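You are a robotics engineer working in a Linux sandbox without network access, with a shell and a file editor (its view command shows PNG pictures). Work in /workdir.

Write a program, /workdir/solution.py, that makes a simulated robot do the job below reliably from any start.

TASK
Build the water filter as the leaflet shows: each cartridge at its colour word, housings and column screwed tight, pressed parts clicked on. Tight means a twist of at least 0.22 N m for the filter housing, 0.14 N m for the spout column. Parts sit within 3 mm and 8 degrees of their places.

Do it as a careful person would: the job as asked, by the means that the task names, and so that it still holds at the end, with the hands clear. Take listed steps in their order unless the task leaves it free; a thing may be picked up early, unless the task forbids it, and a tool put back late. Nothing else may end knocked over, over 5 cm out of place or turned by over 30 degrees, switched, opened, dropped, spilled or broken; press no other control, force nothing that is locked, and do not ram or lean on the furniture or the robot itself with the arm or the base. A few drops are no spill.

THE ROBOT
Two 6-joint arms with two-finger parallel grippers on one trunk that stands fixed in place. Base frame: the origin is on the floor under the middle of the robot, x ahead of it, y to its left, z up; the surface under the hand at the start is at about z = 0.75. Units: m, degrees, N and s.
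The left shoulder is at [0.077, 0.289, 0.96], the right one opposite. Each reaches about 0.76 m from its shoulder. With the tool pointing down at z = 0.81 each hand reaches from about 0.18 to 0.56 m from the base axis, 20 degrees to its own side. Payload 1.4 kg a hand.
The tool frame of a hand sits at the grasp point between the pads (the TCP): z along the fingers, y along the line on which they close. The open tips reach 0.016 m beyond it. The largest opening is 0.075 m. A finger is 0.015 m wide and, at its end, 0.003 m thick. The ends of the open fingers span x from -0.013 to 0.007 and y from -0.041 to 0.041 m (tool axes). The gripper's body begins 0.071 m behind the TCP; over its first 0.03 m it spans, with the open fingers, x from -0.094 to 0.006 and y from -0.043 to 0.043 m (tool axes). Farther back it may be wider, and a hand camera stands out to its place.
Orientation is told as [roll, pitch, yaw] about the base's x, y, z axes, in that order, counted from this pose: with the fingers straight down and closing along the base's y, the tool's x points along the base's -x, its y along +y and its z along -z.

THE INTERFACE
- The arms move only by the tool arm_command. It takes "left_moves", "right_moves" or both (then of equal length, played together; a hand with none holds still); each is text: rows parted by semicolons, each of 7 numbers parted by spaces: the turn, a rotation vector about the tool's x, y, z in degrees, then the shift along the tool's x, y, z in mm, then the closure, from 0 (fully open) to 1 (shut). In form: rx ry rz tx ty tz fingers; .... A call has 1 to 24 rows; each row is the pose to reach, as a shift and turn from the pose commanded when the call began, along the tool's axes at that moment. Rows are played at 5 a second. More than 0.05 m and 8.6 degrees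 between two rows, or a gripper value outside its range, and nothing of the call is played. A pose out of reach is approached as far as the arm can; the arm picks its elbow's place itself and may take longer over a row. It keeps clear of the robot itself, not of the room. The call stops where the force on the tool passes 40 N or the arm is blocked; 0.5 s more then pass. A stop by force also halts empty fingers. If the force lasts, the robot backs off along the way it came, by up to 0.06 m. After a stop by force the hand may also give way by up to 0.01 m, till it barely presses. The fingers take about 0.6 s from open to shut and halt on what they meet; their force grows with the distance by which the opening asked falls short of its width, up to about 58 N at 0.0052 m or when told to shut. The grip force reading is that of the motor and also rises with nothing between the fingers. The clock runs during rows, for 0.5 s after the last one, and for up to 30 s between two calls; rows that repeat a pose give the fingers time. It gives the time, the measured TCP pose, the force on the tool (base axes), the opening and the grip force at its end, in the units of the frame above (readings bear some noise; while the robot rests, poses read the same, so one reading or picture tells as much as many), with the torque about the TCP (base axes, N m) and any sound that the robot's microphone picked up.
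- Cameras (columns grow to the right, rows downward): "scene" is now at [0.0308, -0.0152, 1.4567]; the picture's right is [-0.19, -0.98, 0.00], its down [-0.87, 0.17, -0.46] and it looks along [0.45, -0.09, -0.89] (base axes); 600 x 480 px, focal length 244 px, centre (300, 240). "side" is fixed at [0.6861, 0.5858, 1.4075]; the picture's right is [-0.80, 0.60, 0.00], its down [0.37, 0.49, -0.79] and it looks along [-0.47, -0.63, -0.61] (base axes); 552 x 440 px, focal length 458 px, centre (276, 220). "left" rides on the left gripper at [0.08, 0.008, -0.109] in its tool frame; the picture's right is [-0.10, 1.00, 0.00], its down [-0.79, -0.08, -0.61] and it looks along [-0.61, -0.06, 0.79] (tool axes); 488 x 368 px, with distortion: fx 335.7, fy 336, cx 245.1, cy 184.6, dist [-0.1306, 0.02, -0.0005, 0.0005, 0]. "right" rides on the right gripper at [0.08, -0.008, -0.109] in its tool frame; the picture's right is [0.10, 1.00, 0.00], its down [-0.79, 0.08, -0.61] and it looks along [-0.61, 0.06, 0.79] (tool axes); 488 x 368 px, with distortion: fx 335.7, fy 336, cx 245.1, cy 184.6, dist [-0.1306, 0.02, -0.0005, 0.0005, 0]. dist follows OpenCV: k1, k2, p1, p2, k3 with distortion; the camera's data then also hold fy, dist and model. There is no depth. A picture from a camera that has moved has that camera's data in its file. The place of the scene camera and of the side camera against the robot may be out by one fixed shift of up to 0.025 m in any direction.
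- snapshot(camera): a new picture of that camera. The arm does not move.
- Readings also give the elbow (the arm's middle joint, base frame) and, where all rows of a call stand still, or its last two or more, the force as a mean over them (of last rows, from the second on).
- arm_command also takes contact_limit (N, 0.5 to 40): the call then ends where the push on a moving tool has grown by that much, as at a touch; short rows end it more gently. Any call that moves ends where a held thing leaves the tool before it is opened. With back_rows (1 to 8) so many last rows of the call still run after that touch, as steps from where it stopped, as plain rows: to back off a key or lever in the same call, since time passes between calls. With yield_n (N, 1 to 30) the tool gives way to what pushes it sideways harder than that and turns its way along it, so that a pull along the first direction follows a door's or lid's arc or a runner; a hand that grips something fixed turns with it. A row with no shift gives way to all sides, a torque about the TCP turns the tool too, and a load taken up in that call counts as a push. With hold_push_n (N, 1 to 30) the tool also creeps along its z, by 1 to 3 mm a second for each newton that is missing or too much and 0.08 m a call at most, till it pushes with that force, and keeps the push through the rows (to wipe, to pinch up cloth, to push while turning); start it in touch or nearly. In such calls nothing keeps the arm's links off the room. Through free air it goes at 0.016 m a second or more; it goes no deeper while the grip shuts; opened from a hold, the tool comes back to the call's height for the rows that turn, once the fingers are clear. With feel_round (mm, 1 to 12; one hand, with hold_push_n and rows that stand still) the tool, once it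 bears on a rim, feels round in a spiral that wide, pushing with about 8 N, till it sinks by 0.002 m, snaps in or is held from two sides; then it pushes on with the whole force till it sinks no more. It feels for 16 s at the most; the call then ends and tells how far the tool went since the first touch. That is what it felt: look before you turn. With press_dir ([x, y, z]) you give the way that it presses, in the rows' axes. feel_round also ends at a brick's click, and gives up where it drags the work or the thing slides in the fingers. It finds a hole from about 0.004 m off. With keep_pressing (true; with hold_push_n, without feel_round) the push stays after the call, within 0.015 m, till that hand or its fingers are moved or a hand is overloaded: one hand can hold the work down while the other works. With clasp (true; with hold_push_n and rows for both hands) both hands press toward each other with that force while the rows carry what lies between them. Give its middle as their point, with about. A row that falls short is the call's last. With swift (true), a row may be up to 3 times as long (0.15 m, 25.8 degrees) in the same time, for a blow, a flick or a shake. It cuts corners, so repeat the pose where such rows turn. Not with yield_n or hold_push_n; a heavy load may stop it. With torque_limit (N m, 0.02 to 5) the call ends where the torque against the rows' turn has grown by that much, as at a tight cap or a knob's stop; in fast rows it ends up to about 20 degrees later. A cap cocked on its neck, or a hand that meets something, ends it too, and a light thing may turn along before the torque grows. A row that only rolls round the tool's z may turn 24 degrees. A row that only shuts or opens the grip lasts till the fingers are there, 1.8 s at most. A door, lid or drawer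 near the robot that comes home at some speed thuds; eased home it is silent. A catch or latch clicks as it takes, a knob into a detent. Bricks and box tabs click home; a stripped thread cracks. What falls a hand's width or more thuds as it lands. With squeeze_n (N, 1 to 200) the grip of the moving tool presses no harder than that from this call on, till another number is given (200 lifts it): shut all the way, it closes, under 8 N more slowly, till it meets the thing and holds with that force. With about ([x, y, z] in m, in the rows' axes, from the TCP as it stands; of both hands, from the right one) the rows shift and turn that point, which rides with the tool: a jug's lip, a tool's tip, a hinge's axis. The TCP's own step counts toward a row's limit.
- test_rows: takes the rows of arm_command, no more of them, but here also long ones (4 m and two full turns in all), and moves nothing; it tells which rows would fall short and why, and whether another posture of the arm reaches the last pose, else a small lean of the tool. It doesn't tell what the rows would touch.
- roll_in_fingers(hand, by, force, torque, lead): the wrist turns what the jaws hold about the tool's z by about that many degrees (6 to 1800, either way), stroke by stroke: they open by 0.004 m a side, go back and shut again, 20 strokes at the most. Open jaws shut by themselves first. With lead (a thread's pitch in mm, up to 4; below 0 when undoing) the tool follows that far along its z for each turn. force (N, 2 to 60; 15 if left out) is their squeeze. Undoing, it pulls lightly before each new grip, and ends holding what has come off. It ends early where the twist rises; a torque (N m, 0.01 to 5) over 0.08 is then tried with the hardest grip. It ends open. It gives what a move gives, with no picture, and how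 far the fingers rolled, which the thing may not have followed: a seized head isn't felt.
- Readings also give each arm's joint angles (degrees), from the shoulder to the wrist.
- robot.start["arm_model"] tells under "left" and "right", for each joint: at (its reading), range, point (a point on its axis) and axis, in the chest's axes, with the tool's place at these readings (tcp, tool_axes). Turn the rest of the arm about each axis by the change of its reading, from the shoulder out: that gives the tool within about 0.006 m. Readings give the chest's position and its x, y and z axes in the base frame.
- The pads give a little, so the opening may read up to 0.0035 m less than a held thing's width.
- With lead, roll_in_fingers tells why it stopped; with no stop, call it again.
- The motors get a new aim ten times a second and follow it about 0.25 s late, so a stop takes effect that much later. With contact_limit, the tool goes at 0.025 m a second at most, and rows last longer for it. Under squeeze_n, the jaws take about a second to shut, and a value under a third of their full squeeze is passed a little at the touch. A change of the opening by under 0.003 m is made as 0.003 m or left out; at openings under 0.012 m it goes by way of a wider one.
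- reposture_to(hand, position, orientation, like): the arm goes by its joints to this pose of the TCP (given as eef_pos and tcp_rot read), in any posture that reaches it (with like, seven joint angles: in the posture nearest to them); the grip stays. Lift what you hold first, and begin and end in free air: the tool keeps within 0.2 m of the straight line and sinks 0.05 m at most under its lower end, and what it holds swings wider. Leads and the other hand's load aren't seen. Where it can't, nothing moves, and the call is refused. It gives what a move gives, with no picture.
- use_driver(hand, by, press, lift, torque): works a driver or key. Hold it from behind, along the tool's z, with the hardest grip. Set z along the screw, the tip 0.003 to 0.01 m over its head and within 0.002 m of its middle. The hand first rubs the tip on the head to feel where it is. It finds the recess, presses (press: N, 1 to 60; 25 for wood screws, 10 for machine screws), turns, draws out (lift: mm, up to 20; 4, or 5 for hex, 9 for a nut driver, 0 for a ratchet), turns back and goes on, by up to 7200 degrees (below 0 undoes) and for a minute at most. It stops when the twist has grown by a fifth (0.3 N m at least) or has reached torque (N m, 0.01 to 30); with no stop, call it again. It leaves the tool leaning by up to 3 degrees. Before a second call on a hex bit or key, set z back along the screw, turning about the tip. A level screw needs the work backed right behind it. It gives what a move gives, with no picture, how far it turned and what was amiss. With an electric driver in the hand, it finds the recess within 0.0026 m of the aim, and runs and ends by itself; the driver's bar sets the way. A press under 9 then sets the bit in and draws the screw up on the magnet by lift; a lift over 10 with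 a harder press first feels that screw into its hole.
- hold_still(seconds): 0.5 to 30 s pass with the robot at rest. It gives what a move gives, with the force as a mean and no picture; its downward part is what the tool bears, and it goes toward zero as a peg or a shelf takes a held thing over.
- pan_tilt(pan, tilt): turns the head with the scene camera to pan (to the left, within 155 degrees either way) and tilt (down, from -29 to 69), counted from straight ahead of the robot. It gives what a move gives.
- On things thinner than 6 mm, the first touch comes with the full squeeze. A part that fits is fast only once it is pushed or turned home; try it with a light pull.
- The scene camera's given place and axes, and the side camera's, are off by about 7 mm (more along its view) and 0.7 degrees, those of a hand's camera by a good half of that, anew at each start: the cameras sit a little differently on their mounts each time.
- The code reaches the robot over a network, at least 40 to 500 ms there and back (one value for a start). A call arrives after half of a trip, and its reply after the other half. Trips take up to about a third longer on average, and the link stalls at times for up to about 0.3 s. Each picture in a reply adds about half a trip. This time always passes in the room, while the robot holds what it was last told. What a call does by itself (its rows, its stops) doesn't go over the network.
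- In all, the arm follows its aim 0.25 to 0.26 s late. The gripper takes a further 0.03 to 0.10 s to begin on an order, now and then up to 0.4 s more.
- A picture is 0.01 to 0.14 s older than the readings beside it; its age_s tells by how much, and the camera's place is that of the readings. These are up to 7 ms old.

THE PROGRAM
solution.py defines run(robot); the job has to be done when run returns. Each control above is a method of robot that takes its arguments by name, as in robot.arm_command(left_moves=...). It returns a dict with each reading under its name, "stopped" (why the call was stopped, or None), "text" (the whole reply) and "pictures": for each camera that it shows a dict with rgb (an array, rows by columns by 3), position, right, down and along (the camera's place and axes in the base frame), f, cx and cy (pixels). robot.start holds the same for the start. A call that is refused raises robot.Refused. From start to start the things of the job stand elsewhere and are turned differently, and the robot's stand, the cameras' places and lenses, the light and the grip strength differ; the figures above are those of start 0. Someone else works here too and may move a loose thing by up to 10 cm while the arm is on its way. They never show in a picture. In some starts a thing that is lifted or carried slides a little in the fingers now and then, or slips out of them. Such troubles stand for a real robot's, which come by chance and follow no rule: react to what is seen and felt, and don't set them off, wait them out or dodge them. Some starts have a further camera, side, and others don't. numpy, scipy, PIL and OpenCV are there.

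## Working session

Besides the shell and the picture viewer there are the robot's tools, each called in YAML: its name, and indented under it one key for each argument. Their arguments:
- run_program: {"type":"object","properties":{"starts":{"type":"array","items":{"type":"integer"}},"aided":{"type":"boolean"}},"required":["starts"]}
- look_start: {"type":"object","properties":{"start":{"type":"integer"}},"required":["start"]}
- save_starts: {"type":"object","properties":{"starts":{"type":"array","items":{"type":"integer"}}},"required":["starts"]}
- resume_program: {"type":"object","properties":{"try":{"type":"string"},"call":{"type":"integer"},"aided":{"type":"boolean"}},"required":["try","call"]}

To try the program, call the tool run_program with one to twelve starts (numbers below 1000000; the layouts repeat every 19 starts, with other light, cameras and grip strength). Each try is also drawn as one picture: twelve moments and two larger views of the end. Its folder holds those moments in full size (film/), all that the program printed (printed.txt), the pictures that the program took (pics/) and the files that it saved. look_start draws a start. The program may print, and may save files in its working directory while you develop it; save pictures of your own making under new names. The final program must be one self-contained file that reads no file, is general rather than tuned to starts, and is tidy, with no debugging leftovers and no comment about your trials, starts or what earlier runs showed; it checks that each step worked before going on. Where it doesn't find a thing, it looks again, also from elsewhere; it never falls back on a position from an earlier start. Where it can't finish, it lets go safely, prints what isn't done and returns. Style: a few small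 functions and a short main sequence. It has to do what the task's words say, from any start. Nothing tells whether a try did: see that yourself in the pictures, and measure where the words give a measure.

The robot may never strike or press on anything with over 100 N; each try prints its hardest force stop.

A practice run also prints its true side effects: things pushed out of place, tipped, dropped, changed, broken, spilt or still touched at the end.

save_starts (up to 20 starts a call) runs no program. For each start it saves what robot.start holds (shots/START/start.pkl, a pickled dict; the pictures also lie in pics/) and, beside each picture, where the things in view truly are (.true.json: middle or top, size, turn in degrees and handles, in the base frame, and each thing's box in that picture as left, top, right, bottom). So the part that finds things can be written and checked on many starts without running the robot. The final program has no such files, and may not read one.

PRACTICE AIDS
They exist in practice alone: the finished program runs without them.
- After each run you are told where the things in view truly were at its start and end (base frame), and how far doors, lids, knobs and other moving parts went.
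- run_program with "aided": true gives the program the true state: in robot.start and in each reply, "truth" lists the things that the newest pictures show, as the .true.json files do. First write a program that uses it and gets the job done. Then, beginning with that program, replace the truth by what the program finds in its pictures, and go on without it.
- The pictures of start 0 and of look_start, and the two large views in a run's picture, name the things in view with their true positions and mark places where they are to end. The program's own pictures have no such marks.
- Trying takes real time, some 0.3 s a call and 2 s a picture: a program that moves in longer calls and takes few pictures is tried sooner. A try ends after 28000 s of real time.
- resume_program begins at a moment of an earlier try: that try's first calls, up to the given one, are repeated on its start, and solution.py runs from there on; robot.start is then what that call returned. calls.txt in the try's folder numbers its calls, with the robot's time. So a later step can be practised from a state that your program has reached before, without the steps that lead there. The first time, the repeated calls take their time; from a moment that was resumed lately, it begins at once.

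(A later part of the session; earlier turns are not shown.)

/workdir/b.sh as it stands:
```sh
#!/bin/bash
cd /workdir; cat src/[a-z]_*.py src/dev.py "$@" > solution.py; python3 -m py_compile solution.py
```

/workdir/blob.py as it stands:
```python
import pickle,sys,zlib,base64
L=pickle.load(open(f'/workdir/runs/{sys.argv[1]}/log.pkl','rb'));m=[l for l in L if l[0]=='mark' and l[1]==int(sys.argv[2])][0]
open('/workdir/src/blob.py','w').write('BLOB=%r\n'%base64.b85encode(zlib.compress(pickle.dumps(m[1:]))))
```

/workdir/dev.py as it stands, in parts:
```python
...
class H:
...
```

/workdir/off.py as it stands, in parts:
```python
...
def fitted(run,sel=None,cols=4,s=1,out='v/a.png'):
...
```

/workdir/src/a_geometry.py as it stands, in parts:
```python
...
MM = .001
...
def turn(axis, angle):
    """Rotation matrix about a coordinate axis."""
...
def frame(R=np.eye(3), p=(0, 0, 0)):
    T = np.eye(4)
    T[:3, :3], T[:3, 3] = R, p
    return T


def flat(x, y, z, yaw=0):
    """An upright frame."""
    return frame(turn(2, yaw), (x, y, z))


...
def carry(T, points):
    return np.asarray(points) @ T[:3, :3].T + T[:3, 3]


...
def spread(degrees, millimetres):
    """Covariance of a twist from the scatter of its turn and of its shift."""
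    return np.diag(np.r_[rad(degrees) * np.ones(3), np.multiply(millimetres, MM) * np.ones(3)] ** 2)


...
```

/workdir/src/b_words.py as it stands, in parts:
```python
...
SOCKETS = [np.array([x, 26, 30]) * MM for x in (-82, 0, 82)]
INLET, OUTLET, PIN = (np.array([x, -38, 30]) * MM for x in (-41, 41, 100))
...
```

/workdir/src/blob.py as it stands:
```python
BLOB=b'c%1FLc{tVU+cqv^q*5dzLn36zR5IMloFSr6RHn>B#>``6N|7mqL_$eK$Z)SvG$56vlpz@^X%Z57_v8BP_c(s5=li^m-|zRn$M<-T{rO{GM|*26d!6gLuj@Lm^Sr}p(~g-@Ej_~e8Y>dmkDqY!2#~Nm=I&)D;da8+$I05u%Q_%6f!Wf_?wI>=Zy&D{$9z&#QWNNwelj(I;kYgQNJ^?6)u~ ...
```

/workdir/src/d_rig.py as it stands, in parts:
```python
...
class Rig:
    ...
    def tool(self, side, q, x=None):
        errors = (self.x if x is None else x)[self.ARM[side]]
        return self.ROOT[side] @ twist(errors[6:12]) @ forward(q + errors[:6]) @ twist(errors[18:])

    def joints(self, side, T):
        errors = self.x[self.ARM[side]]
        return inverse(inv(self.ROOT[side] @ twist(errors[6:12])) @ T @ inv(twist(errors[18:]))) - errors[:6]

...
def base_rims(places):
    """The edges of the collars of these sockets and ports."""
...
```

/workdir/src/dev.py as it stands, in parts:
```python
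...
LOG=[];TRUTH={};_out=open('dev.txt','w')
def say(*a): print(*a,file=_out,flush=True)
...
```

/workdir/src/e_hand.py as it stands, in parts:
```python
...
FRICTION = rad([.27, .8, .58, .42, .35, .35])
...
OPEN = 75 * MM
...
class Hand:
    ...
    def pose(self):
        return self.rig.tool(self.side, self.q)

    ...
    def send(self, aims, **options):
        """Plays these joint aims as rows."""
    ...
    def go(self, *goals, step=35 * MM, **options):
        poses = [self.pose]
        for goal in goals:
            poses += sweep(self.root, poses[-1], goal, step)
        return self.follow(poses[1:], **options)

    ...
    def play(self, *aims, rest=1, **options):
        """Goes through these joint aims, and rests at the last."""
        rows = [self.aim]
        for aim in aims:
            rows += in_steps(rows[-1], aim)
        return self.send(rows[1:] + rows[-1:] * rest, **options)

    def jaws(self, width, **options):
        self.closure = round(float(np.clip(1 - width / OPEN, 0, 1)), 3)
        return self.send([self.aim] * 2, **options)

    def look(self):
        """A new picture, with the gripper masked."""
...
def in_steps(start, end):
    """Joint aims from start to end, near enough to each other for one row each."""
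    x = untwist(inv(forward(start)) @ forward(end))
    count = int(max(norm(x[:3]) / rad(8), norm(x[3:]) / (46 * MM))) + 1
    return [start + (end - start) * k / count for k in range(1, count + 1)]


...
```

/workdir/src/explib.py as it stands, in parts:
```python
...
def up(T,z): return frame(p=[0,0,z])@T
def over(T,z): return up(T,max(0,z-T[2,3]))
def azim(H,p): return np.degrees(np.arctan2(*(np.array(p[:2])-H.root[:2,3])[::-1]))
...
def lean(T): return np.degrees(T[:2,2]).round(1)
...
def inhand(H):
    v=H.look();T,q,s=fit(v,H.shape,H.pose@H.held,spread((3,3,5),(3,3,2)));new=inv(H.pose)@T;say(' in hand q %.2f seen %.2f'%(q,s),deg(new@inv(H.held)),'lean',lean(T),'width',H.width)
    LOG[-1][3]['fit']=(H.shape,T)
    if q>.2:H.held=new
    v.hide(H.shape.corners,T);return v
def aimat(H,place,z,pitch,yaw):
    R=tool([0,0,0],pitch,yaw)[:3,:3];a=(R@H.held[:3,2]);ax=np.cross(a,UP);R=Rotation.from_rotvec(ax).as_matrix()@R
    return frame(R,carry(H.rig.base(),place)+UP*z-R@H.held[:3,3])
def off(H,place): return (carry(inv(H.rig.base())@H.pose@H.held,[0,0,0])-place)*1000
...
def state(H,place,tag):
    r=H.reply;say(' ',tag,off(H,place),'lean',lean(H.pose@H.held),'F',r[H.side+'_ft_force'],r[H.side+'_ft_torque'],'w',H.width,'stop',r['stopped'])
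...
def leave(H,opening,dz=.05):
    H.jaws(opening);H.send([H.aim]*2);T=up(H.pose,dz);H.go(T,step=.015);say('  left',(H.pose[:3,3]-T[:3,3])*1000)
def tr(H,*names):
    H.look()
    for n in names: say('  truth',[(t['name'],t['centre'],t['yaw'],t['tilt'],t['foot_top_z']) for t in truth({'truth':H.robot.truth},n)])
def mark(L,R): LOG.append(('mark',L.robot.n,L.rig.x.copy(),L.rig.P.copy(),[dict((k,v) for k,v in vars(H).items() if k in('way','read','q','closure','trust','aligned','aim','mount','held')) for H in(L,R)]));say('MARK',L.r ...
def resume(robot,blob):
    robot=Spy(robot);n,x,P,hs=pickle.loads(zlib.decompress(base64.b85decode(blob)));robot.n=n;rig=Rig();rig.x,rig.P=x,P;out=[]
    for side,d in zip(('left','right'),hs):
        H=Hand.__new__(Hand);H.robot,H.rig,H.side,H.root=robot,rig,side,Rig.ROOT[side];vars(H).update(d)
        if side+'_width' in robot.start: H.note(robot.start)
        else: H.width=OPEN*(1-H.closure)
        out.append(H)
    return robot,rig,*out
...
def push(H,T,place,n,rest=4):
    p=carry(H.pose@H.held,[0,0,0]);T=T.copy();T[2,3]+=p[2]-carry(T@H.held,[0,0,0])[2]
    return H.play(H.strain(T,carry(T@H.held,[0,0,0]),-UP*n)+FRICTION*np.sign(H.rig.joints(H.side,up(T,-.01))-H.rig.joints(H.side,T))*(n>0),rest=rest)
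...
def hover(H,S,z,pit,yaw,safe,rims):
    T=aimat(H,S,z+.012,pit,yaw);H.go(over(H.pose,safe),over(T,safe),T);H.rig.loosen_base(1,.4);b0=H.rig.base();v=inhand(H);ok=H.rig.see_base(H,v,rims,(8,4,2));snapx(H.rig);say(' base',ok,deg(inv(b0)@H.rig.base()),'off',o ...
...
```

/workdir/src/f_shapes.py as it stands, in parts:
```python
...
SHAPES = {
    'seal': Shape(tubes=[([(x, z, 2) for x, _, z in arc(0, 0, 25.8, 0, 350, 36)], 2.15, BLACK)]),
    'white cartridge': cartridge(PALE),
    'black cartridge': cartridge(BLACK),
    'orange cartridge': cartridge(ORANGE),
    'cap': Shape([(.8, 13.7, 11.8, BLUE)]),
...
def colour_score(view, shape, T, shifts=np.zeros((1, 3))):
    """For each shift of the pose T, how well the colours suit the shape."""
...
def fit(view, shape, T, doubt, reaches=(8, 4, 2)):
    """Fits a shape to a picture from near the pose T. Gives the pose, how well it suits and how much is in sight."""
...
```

```bash
cd /workdir
python3 blob.py 007_start4 27; cat > src/exp12.py <<'E'
def grasp_at(T,g,pit,yaw): return tool(carry(T,[0,0,g]),pit,yaw)@frame(p=[0,0,-.01])
def take(H,name,p,g,pit,yaw,squeeze,opening,pyaw=np.pi,keyed=False,safe=.93):
    sh=SHAPES[name];T=flat(*p,pyaw);H.closure=0;hover=up(grasp_at(T,g,pit,yaw),sh.height-g+.035)
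    H.go(over(H.pose,safe),over(hover,safe),hover);v=H.look()
    if name=='knob':
        sft=np.array([(x,y,0) for x in range(-120,120,4) for y in range(-120,120,4)])*MM;sc=colour_score(v,sh,T,sft);best=sft[sc>sc.max()-.03].mean(0);say('knob shift',best*1000,sc.max());T=frame(p=best)@T
        if norm(best)>.02: hover=frame(p=best)@hover;H.go(hover);v=H.look()
    T1,q,s=fit(v,sh,T,spread((1,1,8),(6,6,1)),(14,8,4,2));say(name,'seen %.2f'%q,(T1[:3,3]-T[:3,3])*1000,lean(T1),np.degrees(np.arctan2(T1[1,0],T1[0,0])));LOG[-1][3]['fit']=(sh,T1)
    T=flat(*T1[:3,3],np.arctan2(T1[1,0],T1[0,0]))
    if keyed: yaw=np.degrees(np.arctan2(-T[1,0],-T[0,0]))
    G=grasp_at(T,g,pit,yaw);H.closure=1-opening/OPEN;H.go(up(G,sh.height-g+.015),step=.02);H.go(G,step=.008);say(' at grasp',(H.pose[:3,3]-G[:3,3])*1000)
    r=H.jaws(0,squeeze_n=squeeze);r=H.send([H.aim]*5);say(' width',H.width,r[H.side+'_gripper_force'])
    H.held=inv(H.pose)@T;H.held[1,3]-=carry(H.held,[0,0,g])[1];H.shape=sh
    H.go(up(H.pose,.04),step=.01);inhand(H)
def settle(H,T,log=True):
    q=H.rig.joints(H.side,T);way=np.sign(H.rig.joints(H.side,up(T,-.01))-q);way[[0,4,5]]=1
    aim=q+FRICTION*way+getattr(H,'learnt',0);goal=carry(T@H.held,[0,0,0]);E=[]
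    for k in range(5):
        back=aim-way*rad([1,2.8,2.2,1.8,1.6,1.6]);H.send(in_steps(H.aim,back)+[back,back,.5*(back+aim),aim,aim])
        e=(carry(H.pose@H.held,[0,0,0])-goal)*1000;E.append(e.round(1))
        if k==0: say('    dq',np.degrees(q-H.q))
        if norm(e[:2])<.4 and abs(e[2])<1.2: break
        aim=aim+q-H.q
    H.learnt=aim-q-FRICTION*way;say('    settle',*E)
def peck(H,S,entry,pit,yaw,o,depth=.007):
    T=aimat(H,S,entry,pit,yaw);T=frame(p=turn(2,rad(yaw))@[o[0]*MM,o[1]*MM,0])@T;q=H.rig.joints(H.side,T);f=lambda q:carry(H.rig.tool(H.side,q)@H.held,[0,0,0])
    j=np.array([0,1,0,0,0,0]);rate=(f(q)-f(q+j*1e-3))[2]/1e-3
    settle(H,H.rig.tool(H.side,q-j*.003/rate));a=H.aim.copy();H.send([a+j*(.003+depth)/rate*k/4 for k in(1,2,3,4,4)]);state(H,S,f'peck {o}')
def seat(H,S,entry,pit,yaw,offs,forces,floor):
    hover(H,S,entry,pit,yaw,.93,base_rims(SOCKETS))
    for o in offs:
        peck(H,S,entry,pit,yaw,o)
        if o is not offs[-1]: H.go(up(H.pose,.012),free=False,step=.006)
    T=aimat(H,S,0,pit,yaw)
    for n in forces:
        if off(H,S)[2]<floor*1000+2: break
        r=push(H,T,S,n,3);state(H,S,f'push {n}')
    inhand(H);H.play(H.q)
def main(robot):
    robot,rig,L,R=resume(robot,BLOB);H=R;pit=30;offs=[(0,2.5),(2.5,0),(0,-1.5),(-1.5,0),(0,0)]
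    for name,p,S in(('strainer',(.305,-.235,.754),INLET),('limiter',(.4,-.235,.754),OUTLET)):
        take(H,name,p,.0175,pit,azim(H,p),20,.035);seat(H,S,.0112,pit,15,offs,(2,),.003);leave(H,.035,.04);tr(H,name);mark(L,R)
    take(H,'elbow',(.32,-.3,.754),.022,pit,0,50,.05,keyed=True);seat(H,INLET,.0112,pit,0,offs,(3,6,10,15,20,26),-1);leave(H,.05,.05);tr(H,'elbow');mark(L,R)
    take(H,'knob',(.313,-.369,.754),.011,pit,-10,50,.05);seat(H,PIN,.011,pit,20,offs,(3,6,10,15,20,26),-1);leave(H,.05,.05);H.look();mark(L,R)
    take(H,'column',(.4425,-.317,.754),.042,pit,0,30,.052);seat(H,OUTLET,.0112,pit,20,offs,(3,6),-1);leave(H,.05,.06);tr(H,'column');mark(L,R)
E
./b.sh src/blob.py src/explib.py src/exp12.py
```

```text
(no output)
```

resume_program:
  try: "007_start4"
  call: 27
  aided: true

```text
start 4: the program ran to its end; ended at 501 s after 261 calls; force stops 1, the hardest at 40 N; side effects: filter riser on the floor; picture: runs/017_start4/film.png
truly, at the start (base frame, m): filter base middle [0.45, -0.04, 0.776], turned -90.0 degrees; housing seal middle [0.505, -0.245, 0.763], turned -90.0 degrees; sediment cartridge middle [0.39, 0.289, 0.808], turned -13.0 degrees; cartridge cap middle [0.305, 0.345, 0.761], turned -90.0 degrees; housing seal middle [0.505, -0.335, 0.763], turned -90.0 degrees; carbon cartridge middle [0.4, 0.165, 0.808], turned -90.0 degrees; cartridge cap middle [0.305, 0.255, 0.761], turned -90.0 degrees; housing seal middle [0.505, -0.425, 0.763], turned -90.0 degrees; mineral cartridge middle [0.4, 0.345, 0.808], turned -90.0 degrees; cartridge cap middle [0.305, 0.165, 0.761], turned -90.0 degrees; inlet strainer middle [0.305, -0.235, 0.764], turned -90.0 degrees; flow limiter middle [0.4, -0.235, 0.764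], turned -90.0 degrees; filter housing middle [0.623, 0.341, 0.816], turned 94.0 degrees; filter housing middle [0.5, 0.255, 0.82], turned -90.0 degrees; filter housing middle [0.5, 0.165, 0.82], turned -90.0 degrees; inlet elbow middle [0.313, -0.3, 0.772], turned -90.0 degrees
truly, at the end (base frame, m): filter base middle [0.45, -0.04, 0.776], turned -90.0 degrees; housing seal middle [0.505, -0.245, 0.763], turned -90.0 degrees; sediment cartridge middle [0.39, 0.289, 0.808], turned -13.0 degrees; cartridge cap middle [0.305, 0.345, 0.761], turned -90.0 degrees; housing seal middle [0.505, -0.335, 0.763], turned -90.0 degrees; carbon cartridge middle [0.4, 0.165, 0.808], turned -90.0 degrees; cartridge cap middle [0.305, 0.255, 0.761], turned -90.0 degrees; housing seal middle [0.505, -0.425, 0.763], turned -90.0 degrees; mineral cartridge middle [0.4, 0.345, 0.808], turned -90.0 degrees; cartridge cap middle [0.305, 0.165, 0.761], turned -90.0 degrees; inlet strainer middle [0.305, -0.235, 0.764], turned -90.0 degrees; flow limiter middle [0.409, -0.081, 0.79], turned -86.0 degrees; filter housing middle [0.623, 0.341, 0.816], turned 94.0 degrees; filter housing middle [0.5, 0.255, 0.82], turned -90.0 degrees; filter housing middle [0.5, 0.165, 0.82], turned -90.0 degrees; inlet elbow middle [0.402, 0.001, 0.799], turned -90.0 degrees
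```

```bash
cd /workdir; grep -v 'squeeze_n' runs/017_start4/dev.txt | cut -c1-260 | sed 's/  */ /g'; python3 -c "
from off import *
print(fitted('017_start4',None,5,1))"
```

```text
strainer seen 0.57 [ 2.25 2.15 -0.31] [-0.4 -0.2] -179.99315508963144
 #30 70s arm_command {} {'right hand out of reach, approached as far as the arm can': "row 1 (row 1: the arm would meet the robot's body; short by 0.007 m and 0.0 degrees)"}
 #31 70s arm_command {} {'right hand out of reach, approached as far as the arm can': "row 1 (row 1: the arm would meet the robot's body; short by 0.004 m and 0.0 degrees)"}
 at grasp [-6.74 -3.06 29.96]
 width 0.0 10.4
 in hand q 0.00 seen 1.00 [-0.2 0.3 0.1 -2.4 -0.6 -0.1] lean [-0.9 -0.3] width 0.0
 in hand q 0.22 seen 1.00 [ 0.7 0.3 -0.4 -1.5 2.6 -0.4] lean [-0.1 0.9] width 0.0
 base True [ 0. 0. -0. 0.4 0.3 0. ] off [-1.42 0.24 25.28]
 dq [ 0.13 -0.29 0.55 -0.47 0.28 0.32]
 settle [ 1.9 -1.5 0.1] [-0.2 0.4 0. ] [-0.4 -0.8 0.8] [-0.2 1.2 0.9] [-0.2 -0.4 -0. ]
 peck (0, 2.5) [ 1.7 -4.92 0.15] lean [1.1 0.6] F [-0.6, -0.4, 0.6] [0.03, 0.02, -0.01] w 0.0 stop None
 dq [-0.02 -0.08 0.07 0.25 0.01 0.11]
 settle [1. 1. 0.1] [-1.6 -2.2 -1.5] [3.5 1. 1.3] [ 0.1 -0.3 -0.5]
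 peck (2.5, 0) [ 2. -4.41 -0.85] lean [1.6 1. ] F [0.5, 0.4, 0.3] [-0.02, -0.02, 0.02] w 0.0 stop None
 dq [-0.12 -0.06 0.01 -0.63 -0.17 -0.09]
 settle [-3.4 -0.9 -1.4] [2.1 1.6 2.5] [-0.9 -0.4 -1.5] [-0.6 0.5 -4.9] [0.9 0.4 3.5]
 peck (0, -1.5) [ 2.86 -1.39 8.47] lean [0.5 0.1] F [-0.5, -0.9, 1.0] [-0.03, -0.01, -0.02] w 0.0 stop None
 dq [ 0.31 0.16 -0.26 0.01 0.03 0.12]
 settle [ 0.8 -3. -0.2] [-0.1 0.8 2.2] [ 0.8 0.2 -1.2] [-1.4 0.7 0.3] [0.7 0.5 0.2]
 peck (-1.5, 0) [ 2.03 -3.95 1.61] lean [0.9 0.6] F [0.1, 0.1, 0.0] [0.01, -0.01, 0.01] w 0.0 stop None
 dq [ 0. -0.09 0.29 -0.2 -0.21 0.08]
 settle [0.1 1.1 0.5] [-1. -2.1 -0.4] [-1.2 0.4 0.6] [ 0.2 -1.3 -2.6] [0.2 2.4 1.8]
 peck (0, 0) [ 0.27 -2.89 3.97] lean [0.6 0.5] F [-0.1, -0.7, -0.4] [-0.01, -0.02, -0.06] w 0.0 stop None
 in hand q 0.30 seen 1.00 [ 1. -0.4 -0.6 1.4 0.5 0.3] lean [-0.1 1.4] width 0.0
 left [ 0.37 0.53 -1.36]
 truth [('inlet strainer', [0.305, -0.235, 0.764], -90.0, 0, [0.754, 0.774])]
MARK 76
limiter seen 0.74 [-0.03 1.61 -0. ] [-0.4 0. ] -179.99599047568725
 at grasp [-0.03 -0.19 -0.89]
 width 0.0115 18.8
 in hand q 0.36 seen 0.46 [ 0. -0.2 -0. -0.5 0.2 -0.7] lean [-0.8 -0.2] width 0.0115
 in hand q 0.34 seen 0.46 [-0.2 -0.3 0.1 0.1 -0.1 -0.4] lean [-0.2 -0.5] width 0.0115
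 base True [ 0. 0. -0. 0.7 -1.3 0. ] off [ 0.59 -0.28 23.25]
 dq [ 0.17 -0.11 0.06 -0.26 0.02 0.18]
 settle [-0.2 -1.9 -0.9] [0.2 1.4 0.1] [-0.5 1. -1. ] [-0.5 0.1 0.7] [ 0.9 -1.1 -0.3]
 peck (0, 2.5) [-1.86 -0.33 4.54] lean [0.1 0.1] F [-0.4, -1.1, 0.4] [0.01, -0.01, 0.02] w 0.0115 stop None
 dq [ 0.21 0.17 0.13 -0.35 -0.22 -0.16]
 settle [ 0.3 -0.6 1.3] [ 1. 0.1 -0.8] [-1.2 -0.3 0.1] [ 0.9 0.5 -0.4] [ 0.3 -0.5 1.1]
 peck (2.5, 0) [-1.17 0.12 4.87] lean [0.6 0.1] F [0.1, -0.6, 0.1] [-0.02, 0.0, -0.02] w 0.0115 stop None
 dq [-0.3 -0.17 -0.07 0. 0.07 -0.23]
 settle [-1.9 1.3 -1.5] [1.1 0.2 1. ] [-1.5 -0.4 -3. ] [ 2.2 -1.2 1.3] [-0.7 1.4 -0.5]
 peck (0, -1.5) [-0.62 0.4 7.76] lean [ 0.1 -0.4] F [0.1, 0.0, 0.4] [-0.05, 0.01, -0.04] w 0.0115 stop None
 dq [ 0.03 0.25 0.1 -0.54 0.28 -0.01]
 settle [-0.2 -1.5 1.5] [-0.8 -1.3 -0.9] [1.4 1.4 0.7] [-1.7 -0.7 0.9] [ 0. 0.4 -1.2]
 peck (-1.5, 0) [-1.06 0.25 4.88] lean [-0. 0.1] F [0.5, -0.3, 0.2] [-0.02, -0.01, 0.0] w 0.0115 stop None
 dq [-0.02 0.35 -0.06 -0.06 -0.11 0. ]
 settle [0. 0.6 2. ] [1.7 0.8 0.6] [-1.1 -1.2 -2.7] [ 0.7 0.5 -0.1] [-0.7 0.1 1. ]
 peck (0, 0) [-1.64 -0.15 9.43] lean [-0.4 0. ] F [-0.6, -1.6, 1.4] [-0.02, 0.01, 0.02] w 0.0115 stop None
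 push 2 [-0.72 0.14 6.03] lean [-0.3 0.2] F [0.3, 0.0, 1.3] [-0.02, 0.03, 0.01] w 0.0115 stop None
 in hand q 0.21 seen 0.38 [-0.5 0.8 0.3 -3.3 -0. -0.4] lean [ 0.7 -0.1] width 0.0115
 left [ 0.7 0.1 -1. ]
 truth [('flow limiter', [0.409, -0.081, 0.79], -86.0, 0, [0.78, 0.8])]
MARK 127
elbow seen 0.68 [ 1.39 2.09 -0.55] [0.3 0.2] -179.84076856083837
 at grasp [0.57 0.69 0.3 ]
 width 0.028 54.0
 in hand q 0.66 seen 0.74 [ 0.3 0.8 -1.2 -0.6 0.3 -1.9] lean [-0.1 0.7] width 0.028
 in hand q 0.61 seen 0.74 [ 1.6 0.2 3.1 0.3 0.2 -0.3] lean [ 0.3 -0.4] width 0.028
 base True [ 0. 0. -0. -0.4 0.4 0. ] off [ 0.53 -4.75 23.34]
 dq [-0.02 -0.09 -0.25 0.4 -0.03 0.04]
 settle [-0.2 0. -1.5] [0.2 0.4 1. ] [ 0.2 1.7 -0.1] [ 0.2 -0.1 0.2]
 peck (0, 2.5) [-1.02 -1.21 3.77] lean [0.4 0.4] F [-0.3, -1.4, 0.3] [-0.03, -0.04, 0.02] w 0.0278 stop None
 dq [-0.01 0.02 -0.08 -0.01 0.1 0.21]
 settle [-0.2 -0.8 -0.2] [-0.4 0.7 0. ] [-0.6 -2.5 -0.8] [1.3 2.8 1.3] [-1.1 0.6 -2.5]
 peck (2.5, 0) [-1.25 2.24 11.34] lean [-0.2 -0.1] F [-1.5, -2.7, 4.6] [0.01, 0.08, 0.03] w 0.0278 stop None
 dq [ 0.16 0.69 -0.36 -0.31 0. -0.05]
 settle [-0.4 -2.2 3.1] [ 1.8 0.7 -1.7] [-0.8 -2.3 -0.6] [0.9 1.3 4. ] [-1.4 0. -2.9]
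 peck (0, -1.5) [ 0.26 -0.36 3.29] lean [-0.1 -0.1] F [-0.8, -0.9, -0.3] [0.0, 0.01, 0.0] w 0.0278 stop None
 dq [ 0.08 -0.26 0.33 0.14 0.1 0.26]
 settle [ 2.1 0.5 -0.1] [ 0.9 -0.3 1. ] [ 0.2 -0.6 -0.5] [-1.3 -2. -0.3] [1.3 3.6 0.7]
 peck (-1.5, 0) [-2.62 -1.3 11.42] lean [-0.1 -0.1] F [-0.2, -1.4, 6.4] [-0.06, 0.04, 0.02] w 0.0278 stop None
 dq [-0.31 0.4 -0.92 0.19 -0.22 0.11]
 settle [-5.1 -0.6 -1.5] [1.3 2. 2.1] [ 2.3 -0.2 0.5] [-0.9 -2.3 -0.5] [ 0.6 -0.9 -0.2]
 peck (0, 0) [ 0.18 -0.33 3.91] lean [0.3 0. ] F [0.2, -1.1, 1.2] [-0.03, 0.02, 0.01] w 0.0278 stop None
 push 3 [0.27 0.2 0.84] lean [0.2 0.3] F [-0.3, 0.8, 5.7] [0.0, 0.05, 0.05] w 0.0278 stop None
 push 6 [ 0.57 -0.35 -0.04] lean [0.1 0.5] F [0.8, 0.1, 7.3] [0.0, 0.07, 0.03] w 0.0278 stop None
 push 10 [ 0.58 -0.7 -0.75] lean [0.2 0.5] F [0.6, -0.3, 12.8] [-0.03, 0.01, 0.03] w 0.0278 stop None
 #174 316s arm_command {} {'heard': 'snap'}
 push 15 [ 1.3 -1.84 -2.89] lean [0.5 0.7] F [-0.4, -0.3, 16.5] [-0.01, 0.13, -0.02] w 0.0278 stop None
 push 20 [ 3.18 -5.16 -5.53] lean [0.9 1.1] F [0.1, 0.3, 21.4] [-0.03, 0.14, 0.02] w 0.0278 stop None
 push 26 [ 5.24 -7.1 -10.65] lean [1.4 1.7] F [-1.5, -0.5, 27.4] [-0.1, 0.02, 0.02] w 0.0278 stop None
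 in hand q 0.65 seen 0.73 [ 1.1 0.5 1.6 -0. 0.2 -0.1] lean [2. 1.8] width 0.0278
 left [ 1.11 1.15 -2.01]
 truth [('inlet elbow', [0.402, 0.001, 0.799], -90.0, 0, [0.78, 0.817])]
MARK 182
knob shift [2. 0. 0.] 0.8296662139892578
knob seen 0.56 [-4.42 0.29 1.52] [-0.4 0.1] 179.86826520171235
 #186 333s arm_command {} {'right hand out of reach, approached as far as the arm can': "row 1 (row 1: the arm would meet the robot's body; short by 0.007 m and 0.0 degrees)"}
 #187 334s arm_command {} {'right hand out of reach, approached as far as the arm can': "row 2 (row 2: the arm would meet the robot's body; short by 0.009 m and 0.0 degrees)"}
 at grasp [ 1.51 -0.01 34.25]
 width 0.0 32.9
 in hand q 0.00 seen 1.00 [-0. -0. 0. -0. 0. -0.] lean [-1.5 0.5] width 0.0
 in hand q 0.00 seen 1.00 [-0. 0. -0. -0. -0. -0.] lean [0.3 0.1] width 0.0
 base True [ 0. 0. 0.1 -0. -0.5 0. ] off [-0.98 -0.07 22.57]
 dq [ 0.18 -0.17 0.07 -0.09 -0.62 0.04]
 settle [-0.8 0.7 -0.9] [ 1. -0.3 0.7] [-0.3 0.3 1.6] [-0.8 0.7 -2.9] [0.2 1. 1.2]
 peck (0, 2.5) [-2.26 -5.04 4.86] lean [1.1 0.4] F [-0.8, -0.1, 1.0] [0.0, -0.02, 0.04] w 0.0 stop None
 dq [-0.48 -0.25 0.36 -0.25 0.49 -0.15]
 settle [-0. 1.7 -0.1] [ 1.5 -2.1 1.5] [-0.8 0.5 -1.4] [-0.3 -0.3 1.5] [-0.5 -1.8 0.4]
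 peck (2.5, 0) [ 1.27 -3.33 1.96] lean [1.3 0.1] F [-0.7, 0.9, 0.4] [-0.04, -0.01, 0.0] w 0.0 stop None
 dq [-0.09 -0.21 -0.02 0.1 0.11 -0.37]
 settle [-0.5 0.4 -1.3] [2.3 0.5 1.9] [-0.4 0.1 -0.7] [-1.5 -0.7 -1.6] [-0. 0.2 0.5]
 peck (0, -1.5) [ 1.12 -2.95 4.3 ] lean [0.9 0.1] F [-0.5, -0.6, 1.0] [-0.03, -0.01, 0.01] w 0.0 stop None
 dq [-0.1 0.07 0.38 -0.18 -0.06 0.15]
 settle [1.6 1.6 2.1] [-0.3 0.1 -1.1]
 peck (-1.5, 0) [ 1.84 -5.45 2.5 ] lean [1.1 0.3] F [0.2, 0.2, 0.9] [-0.02, 0.01, 0.02] w 0.0 stop None
 dq [-0.02 0.12 -0.66 0.41 -0.04 0.07]
 settle [-2.3 -0.9 -2. ] [1.5 1.3 0.6] [ 0.9 -0.5 0.4] [-1.2 -0.4 -0. ] [0.2 0.5 1. ]
 peck (0, 0) [ 0.86 -4.66 3.51] lean [0.9 0.2] F [-0.2, -0.1, 1.6] [-0.03, 0.01, 0.0] w 0.0 stop None
 push 3 [ 6.03 -13.98 -6.02] lean [2.4 1.1] F [1.2, 0.1, 0.3] [-0.01, 0.01, 0.02] w 0.0 stop None
 push 6 [ 12.07 -27.11 -25.12] lean [5.3 2.3] F [-0.2, 0.2, 1.1] [0.0, 0.01, -0.02] w 0.0 stop None
 push 10 [ 16.38 -37.22 -41.77] lean [6.7 3.1] F [-3.7, -1.8, 13.7] [0.0, -0.1, 0.0] w 0.0 stop None
 push 15 [ 17.94 -38.76 -44.63] lean [7.1 3.3] F [-7.8, -3.8, 29.2] [0.01, -0.29, 0.0] w 0.0 stop None
 push 20 [ 19.15 -41.57 -47.29] lean [7.5 3.6] F [-7.9, -3.4, 35.5] [0.08, -0.35, -0.04] w 0.0 stop None
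 #230 407s arm_command {} stopped in row 3 (right hand): the force on the tool passed its limit at 40 N (the readings are from after the stop); the commanded pose is now the measured one {'stops so far': '1, the hardest at 40 N', 'stopped in row 3 (right han
 push 26 [ 12.27 -37.55 -41.13] lean [6.6 2.5] F [-0.6, 0.3, 1.6] [0.09, 0.02, 0.01] w 0.0 stop stopped in row 3 (right hand): the force on the tool passed its limit at 40 N (the readings are from after the stop); the commanded pose is now the measured one
 in hand q 0.00 seen 1.00 [ 0. 0. 0. 0. -0. 0.] lean [6.6 2.5] width 0.0
 #232 408s arm_command {} {'stops so far': '1, the hardest at 40 N'}
 #233 410s arm_command {} {'stops so far': '1, the hardest at 40 N'}
 #234 411s arm_command {} {'stops so far': '1, the hardest at 40 N'}
 #235 413s arm_command {} {'stops so far': '1, the hardest at 40 N'}
 left [-5.44 -4.55 -6.98]
MARK 236
 #237 417s arm_command {} {'stops so far': '1, the hardest at 40 N'}
column seen 0.39 [-0.95 0.12 -0.55] [-0.1 -0.1] -179.91400203554247
 #239 418s arm_command {} {'stops so far': '1, the hardest at 40 N'}
 #240 421s arm_command {} {'stops so far': '1, the hardest at 40 N'}
 at grasp [ 0.94 0.25 -0.64]
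 #242 424s arm_command {} {'stops so far': '1, the hardest at 40 N'}
 width 0.0291 26.5
 #243 426s arm_command {} {'stops so far': '1, the hardest at 40 N'}
 in hand q 0.31 seen 0.70 [ 0.5 1.1 -0.3 -0.6 0.2 0.4] lean [1.1 0.5] width 0.0291
 #245 431s arm_command {} {'stops so far': '1, the hardest at 40 N'}
 in hand q 0.31 seen 0.69 [ 0.2 -0.6 -0.1 -0. 0.1 -0.2] lean [-0.1 0.5] width 0.0291
 base True [ 0. 0. -0. 0.5 0.3 0. ] off [ 1.02 -3.51 19.77]
 #247 433s arm_command {} {'stops so far': '1, the hardest at 40 N'}
 dq [ 0.27 -0.53 0.14 -0.1 -0.22 0.57]
 #248 435s arm_command {} {'stops so far': '1, the hardest at 40 N'}
 #249 437s arm_command {} {'stops so far': '1, the hardest at 40 N'}
 #250 438s arm_command {} {'stops so far': '1, the hardest at 40 N'}
 #251 440s arm_command {} {'stops so far': '1, the hardest at 40 N'}
 settle [-0.1 -2.2 -3.1] [-1.2 -1.7 0.7] [ 1.8 -0.1 -0.7] [-1. -0.6 0.6] [0.5 0.1 0.1]
 #252 442s arm_command {} {'stops so far': '1, the hardest at 40 N'}
 peck (0, 2.5) [-3.47 -0.21 10.4 ] lean [-0.2 0.1] F [-1.6, -1.8, 3.6] [-0.08, 0.06, 0.04] w 0.029 stop None
 #253 443s arm_command {} {'stops so far': '1, the hardest at 40 N'}
 #254 445s arm_command {} {'stops so far': '1, the hardest at 40 N'}
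 dq [-0.27 0.32 0.3 0.38 0.11 -0.26]
 #255 447s arm_command {} {'stops so far': '1, the hardest at 40 N'}
 #256 449s arm_command {} {'stops so far': '1, the hardest at 40 N'}
 #257 451s arm_command {} {'stops so far': '1, the hardest at 40 N'}
 #258 453s arm_command {} {'stops so far': '1, the hardest at 40 N'}
 settle [3.2 4.3 4.4] [-3.8 -1.7 -3.9] [1.9 0.9 1.6] [-1.9 -2.4 -3.7] [0.4 0.5 2.8]
 #259 454s arm_command {} {'stops so far': '1, the hardest at 40 N'}
 peck (2.5, 0) [-1.85 0.61 10.34] lean [0.3 0. ] F [-3.5, -1.9, 2.1] [-0.1, 0.0, -0.04] w 0.029 stop None
 #260 456s arm_command {} {'stops so far': '1, the hardest at 40 N'}
 #261 458s arm_command {} {'stops so far': '1, the hardest at 40 N'}
 dq [ 0.13 0.15 -0.27 -0.05 -0.45 0.22]
 #262 460s arm_command {} {'stops so far': '1, the hardest at 40 N'}
 #263 462s arm_command {} {'stops so far': '1, the hardest at 40 N'}
 #264 463s arm_command {} {'stops so far': '1, the hardest at 40 N'}
 #265 465s arm_command {} {'stops so far': '1, the hardest at 40 N'}
 settle [-1.7 -0.5 -0.5] [ 2.1 -0.4 1.1] [-0.6 0.8 -1.4] [-0.5 0.7 -0.9] [-0.3 -1.9 0.4]
 #266 467s arm_command {} {'stops so far': '1, the hardest at 40 N'}
 peck (0, -1.5) [ 2.69 -0.13 10.12] lean [0.2 0.1] F [-1.1, -2.5, 4.1] [0.0, 0.07, 0.0] w 0.029 stop None
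 #267 468s arm_command {} {'stops so far': '1, the hardest at 40 N'}
 #268 470s arm_command {} {'stops so far': '1, the hardest at 40 N'}
 dq [-0.02 -0.07 0.1 -0.13 -0.04 -0.28]
 #269 472s arm_command {} {'stops so far': '1, the hardest at 40 N'}
 #270 474s arm_command {} {'stops so far': '1, the hardest at 40 N'}
 #271 476s arm_command {} {'stops so far': '1, the hardest at 40 N'}
 #272 478s arm_command {} {'stops so far': '1, the hardest at 40 N'}
 settle [-0.3 0.5 -0.2] [1.3 1. 1.3] [-0.2 0.8 -0.8] [-0.7 -1.2 0.7] [ 1.2 0.1 -1.3]
 #273 479s arm_command {} {'stops so far': '1, the hardest at 40 N'}
 peck (-1.5, 0) [ 0.19 -0.14 10.3 ] lean [0. 0.1] F [-2.8, -3.4, 4.6] [0.0, 0.05, 0.06] w 0.029 stop None
 #274 481s arm_command {} {'stops so far': '1, the hardest at 40 N'}
 #275 483s arm_command {} {'stops so far': '1, the hardest at 40 N'}
 dq [-0.04 0.05 0.02 0.03 -0.12 0.27]
 #276 485s arm_command {} {'stops so far': '1, the hardest at 40 N'}
 #277 486s arm_command {} {'stops so far': '1, the hardest at 40 N'}
 #278 488s arm_command {} {'stops so far': '1, the hardest at 40 N'}
 #279 490s arm_command {} {'stops so far': '1, the hardest at 40 N'}
 settle [0.1 0.6 0.5] [ 1. 1.3 -0.1] [-2.1 -1.3 -1.2] [ 1. 0.4 -0.2] [0.2 0.2 1.5]
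 #280 492s arm_command {} {'stops so far': '1, the hardest at 40 N'}
 peck (0, 0) [ 1.15 -1.81 10.24] lean [ 0. -0.1] F [-1.9, -1.8, 4.0] [-0.04, -0.03, 0.02] w 0.029 stop None
 #281 493s arm_command {} {'stops so far': '1, the hardest at 40 N'}
 push 3 [ 2.3 -1.46 10.05] lean [-0. 0.1] F [-1.2, -0.4, 5.1] [-0.03, -0.05, 0.01] w 0.029 stop None
 #282 495s arm_command {} {'stops so far': '1, the hardest at 40 N'}
 push 6 [ 2.53 -1.89 9.62] lean [0.1 0.3] F [-2.3, -1.0, 7.8] [0.02, -0.09, -0.01] w 0.029 stop None
 in hand q 0.32 seen 0.69 [-0.3 -0.3 0.2 -0.5 -0.1 0.5] lean [-0.1 -0.3] width 0.029
 #284 496s arm_command {} {'stops so far': '1, the hardest at 40 N'}
 #285 497s arm_command {} {'stops so far': '1, the hardest at 40 N'}
 #286 498s arm_command {} {'stops so far': '1, the hardest at 40 N'}
 #287 500s arm_command {} {'heard': 'thud', 'stops so far': '1, the hardest at 40 N'}
 left [1.41 0.14 2.3 ]
 truth []
MARK 288
25
```

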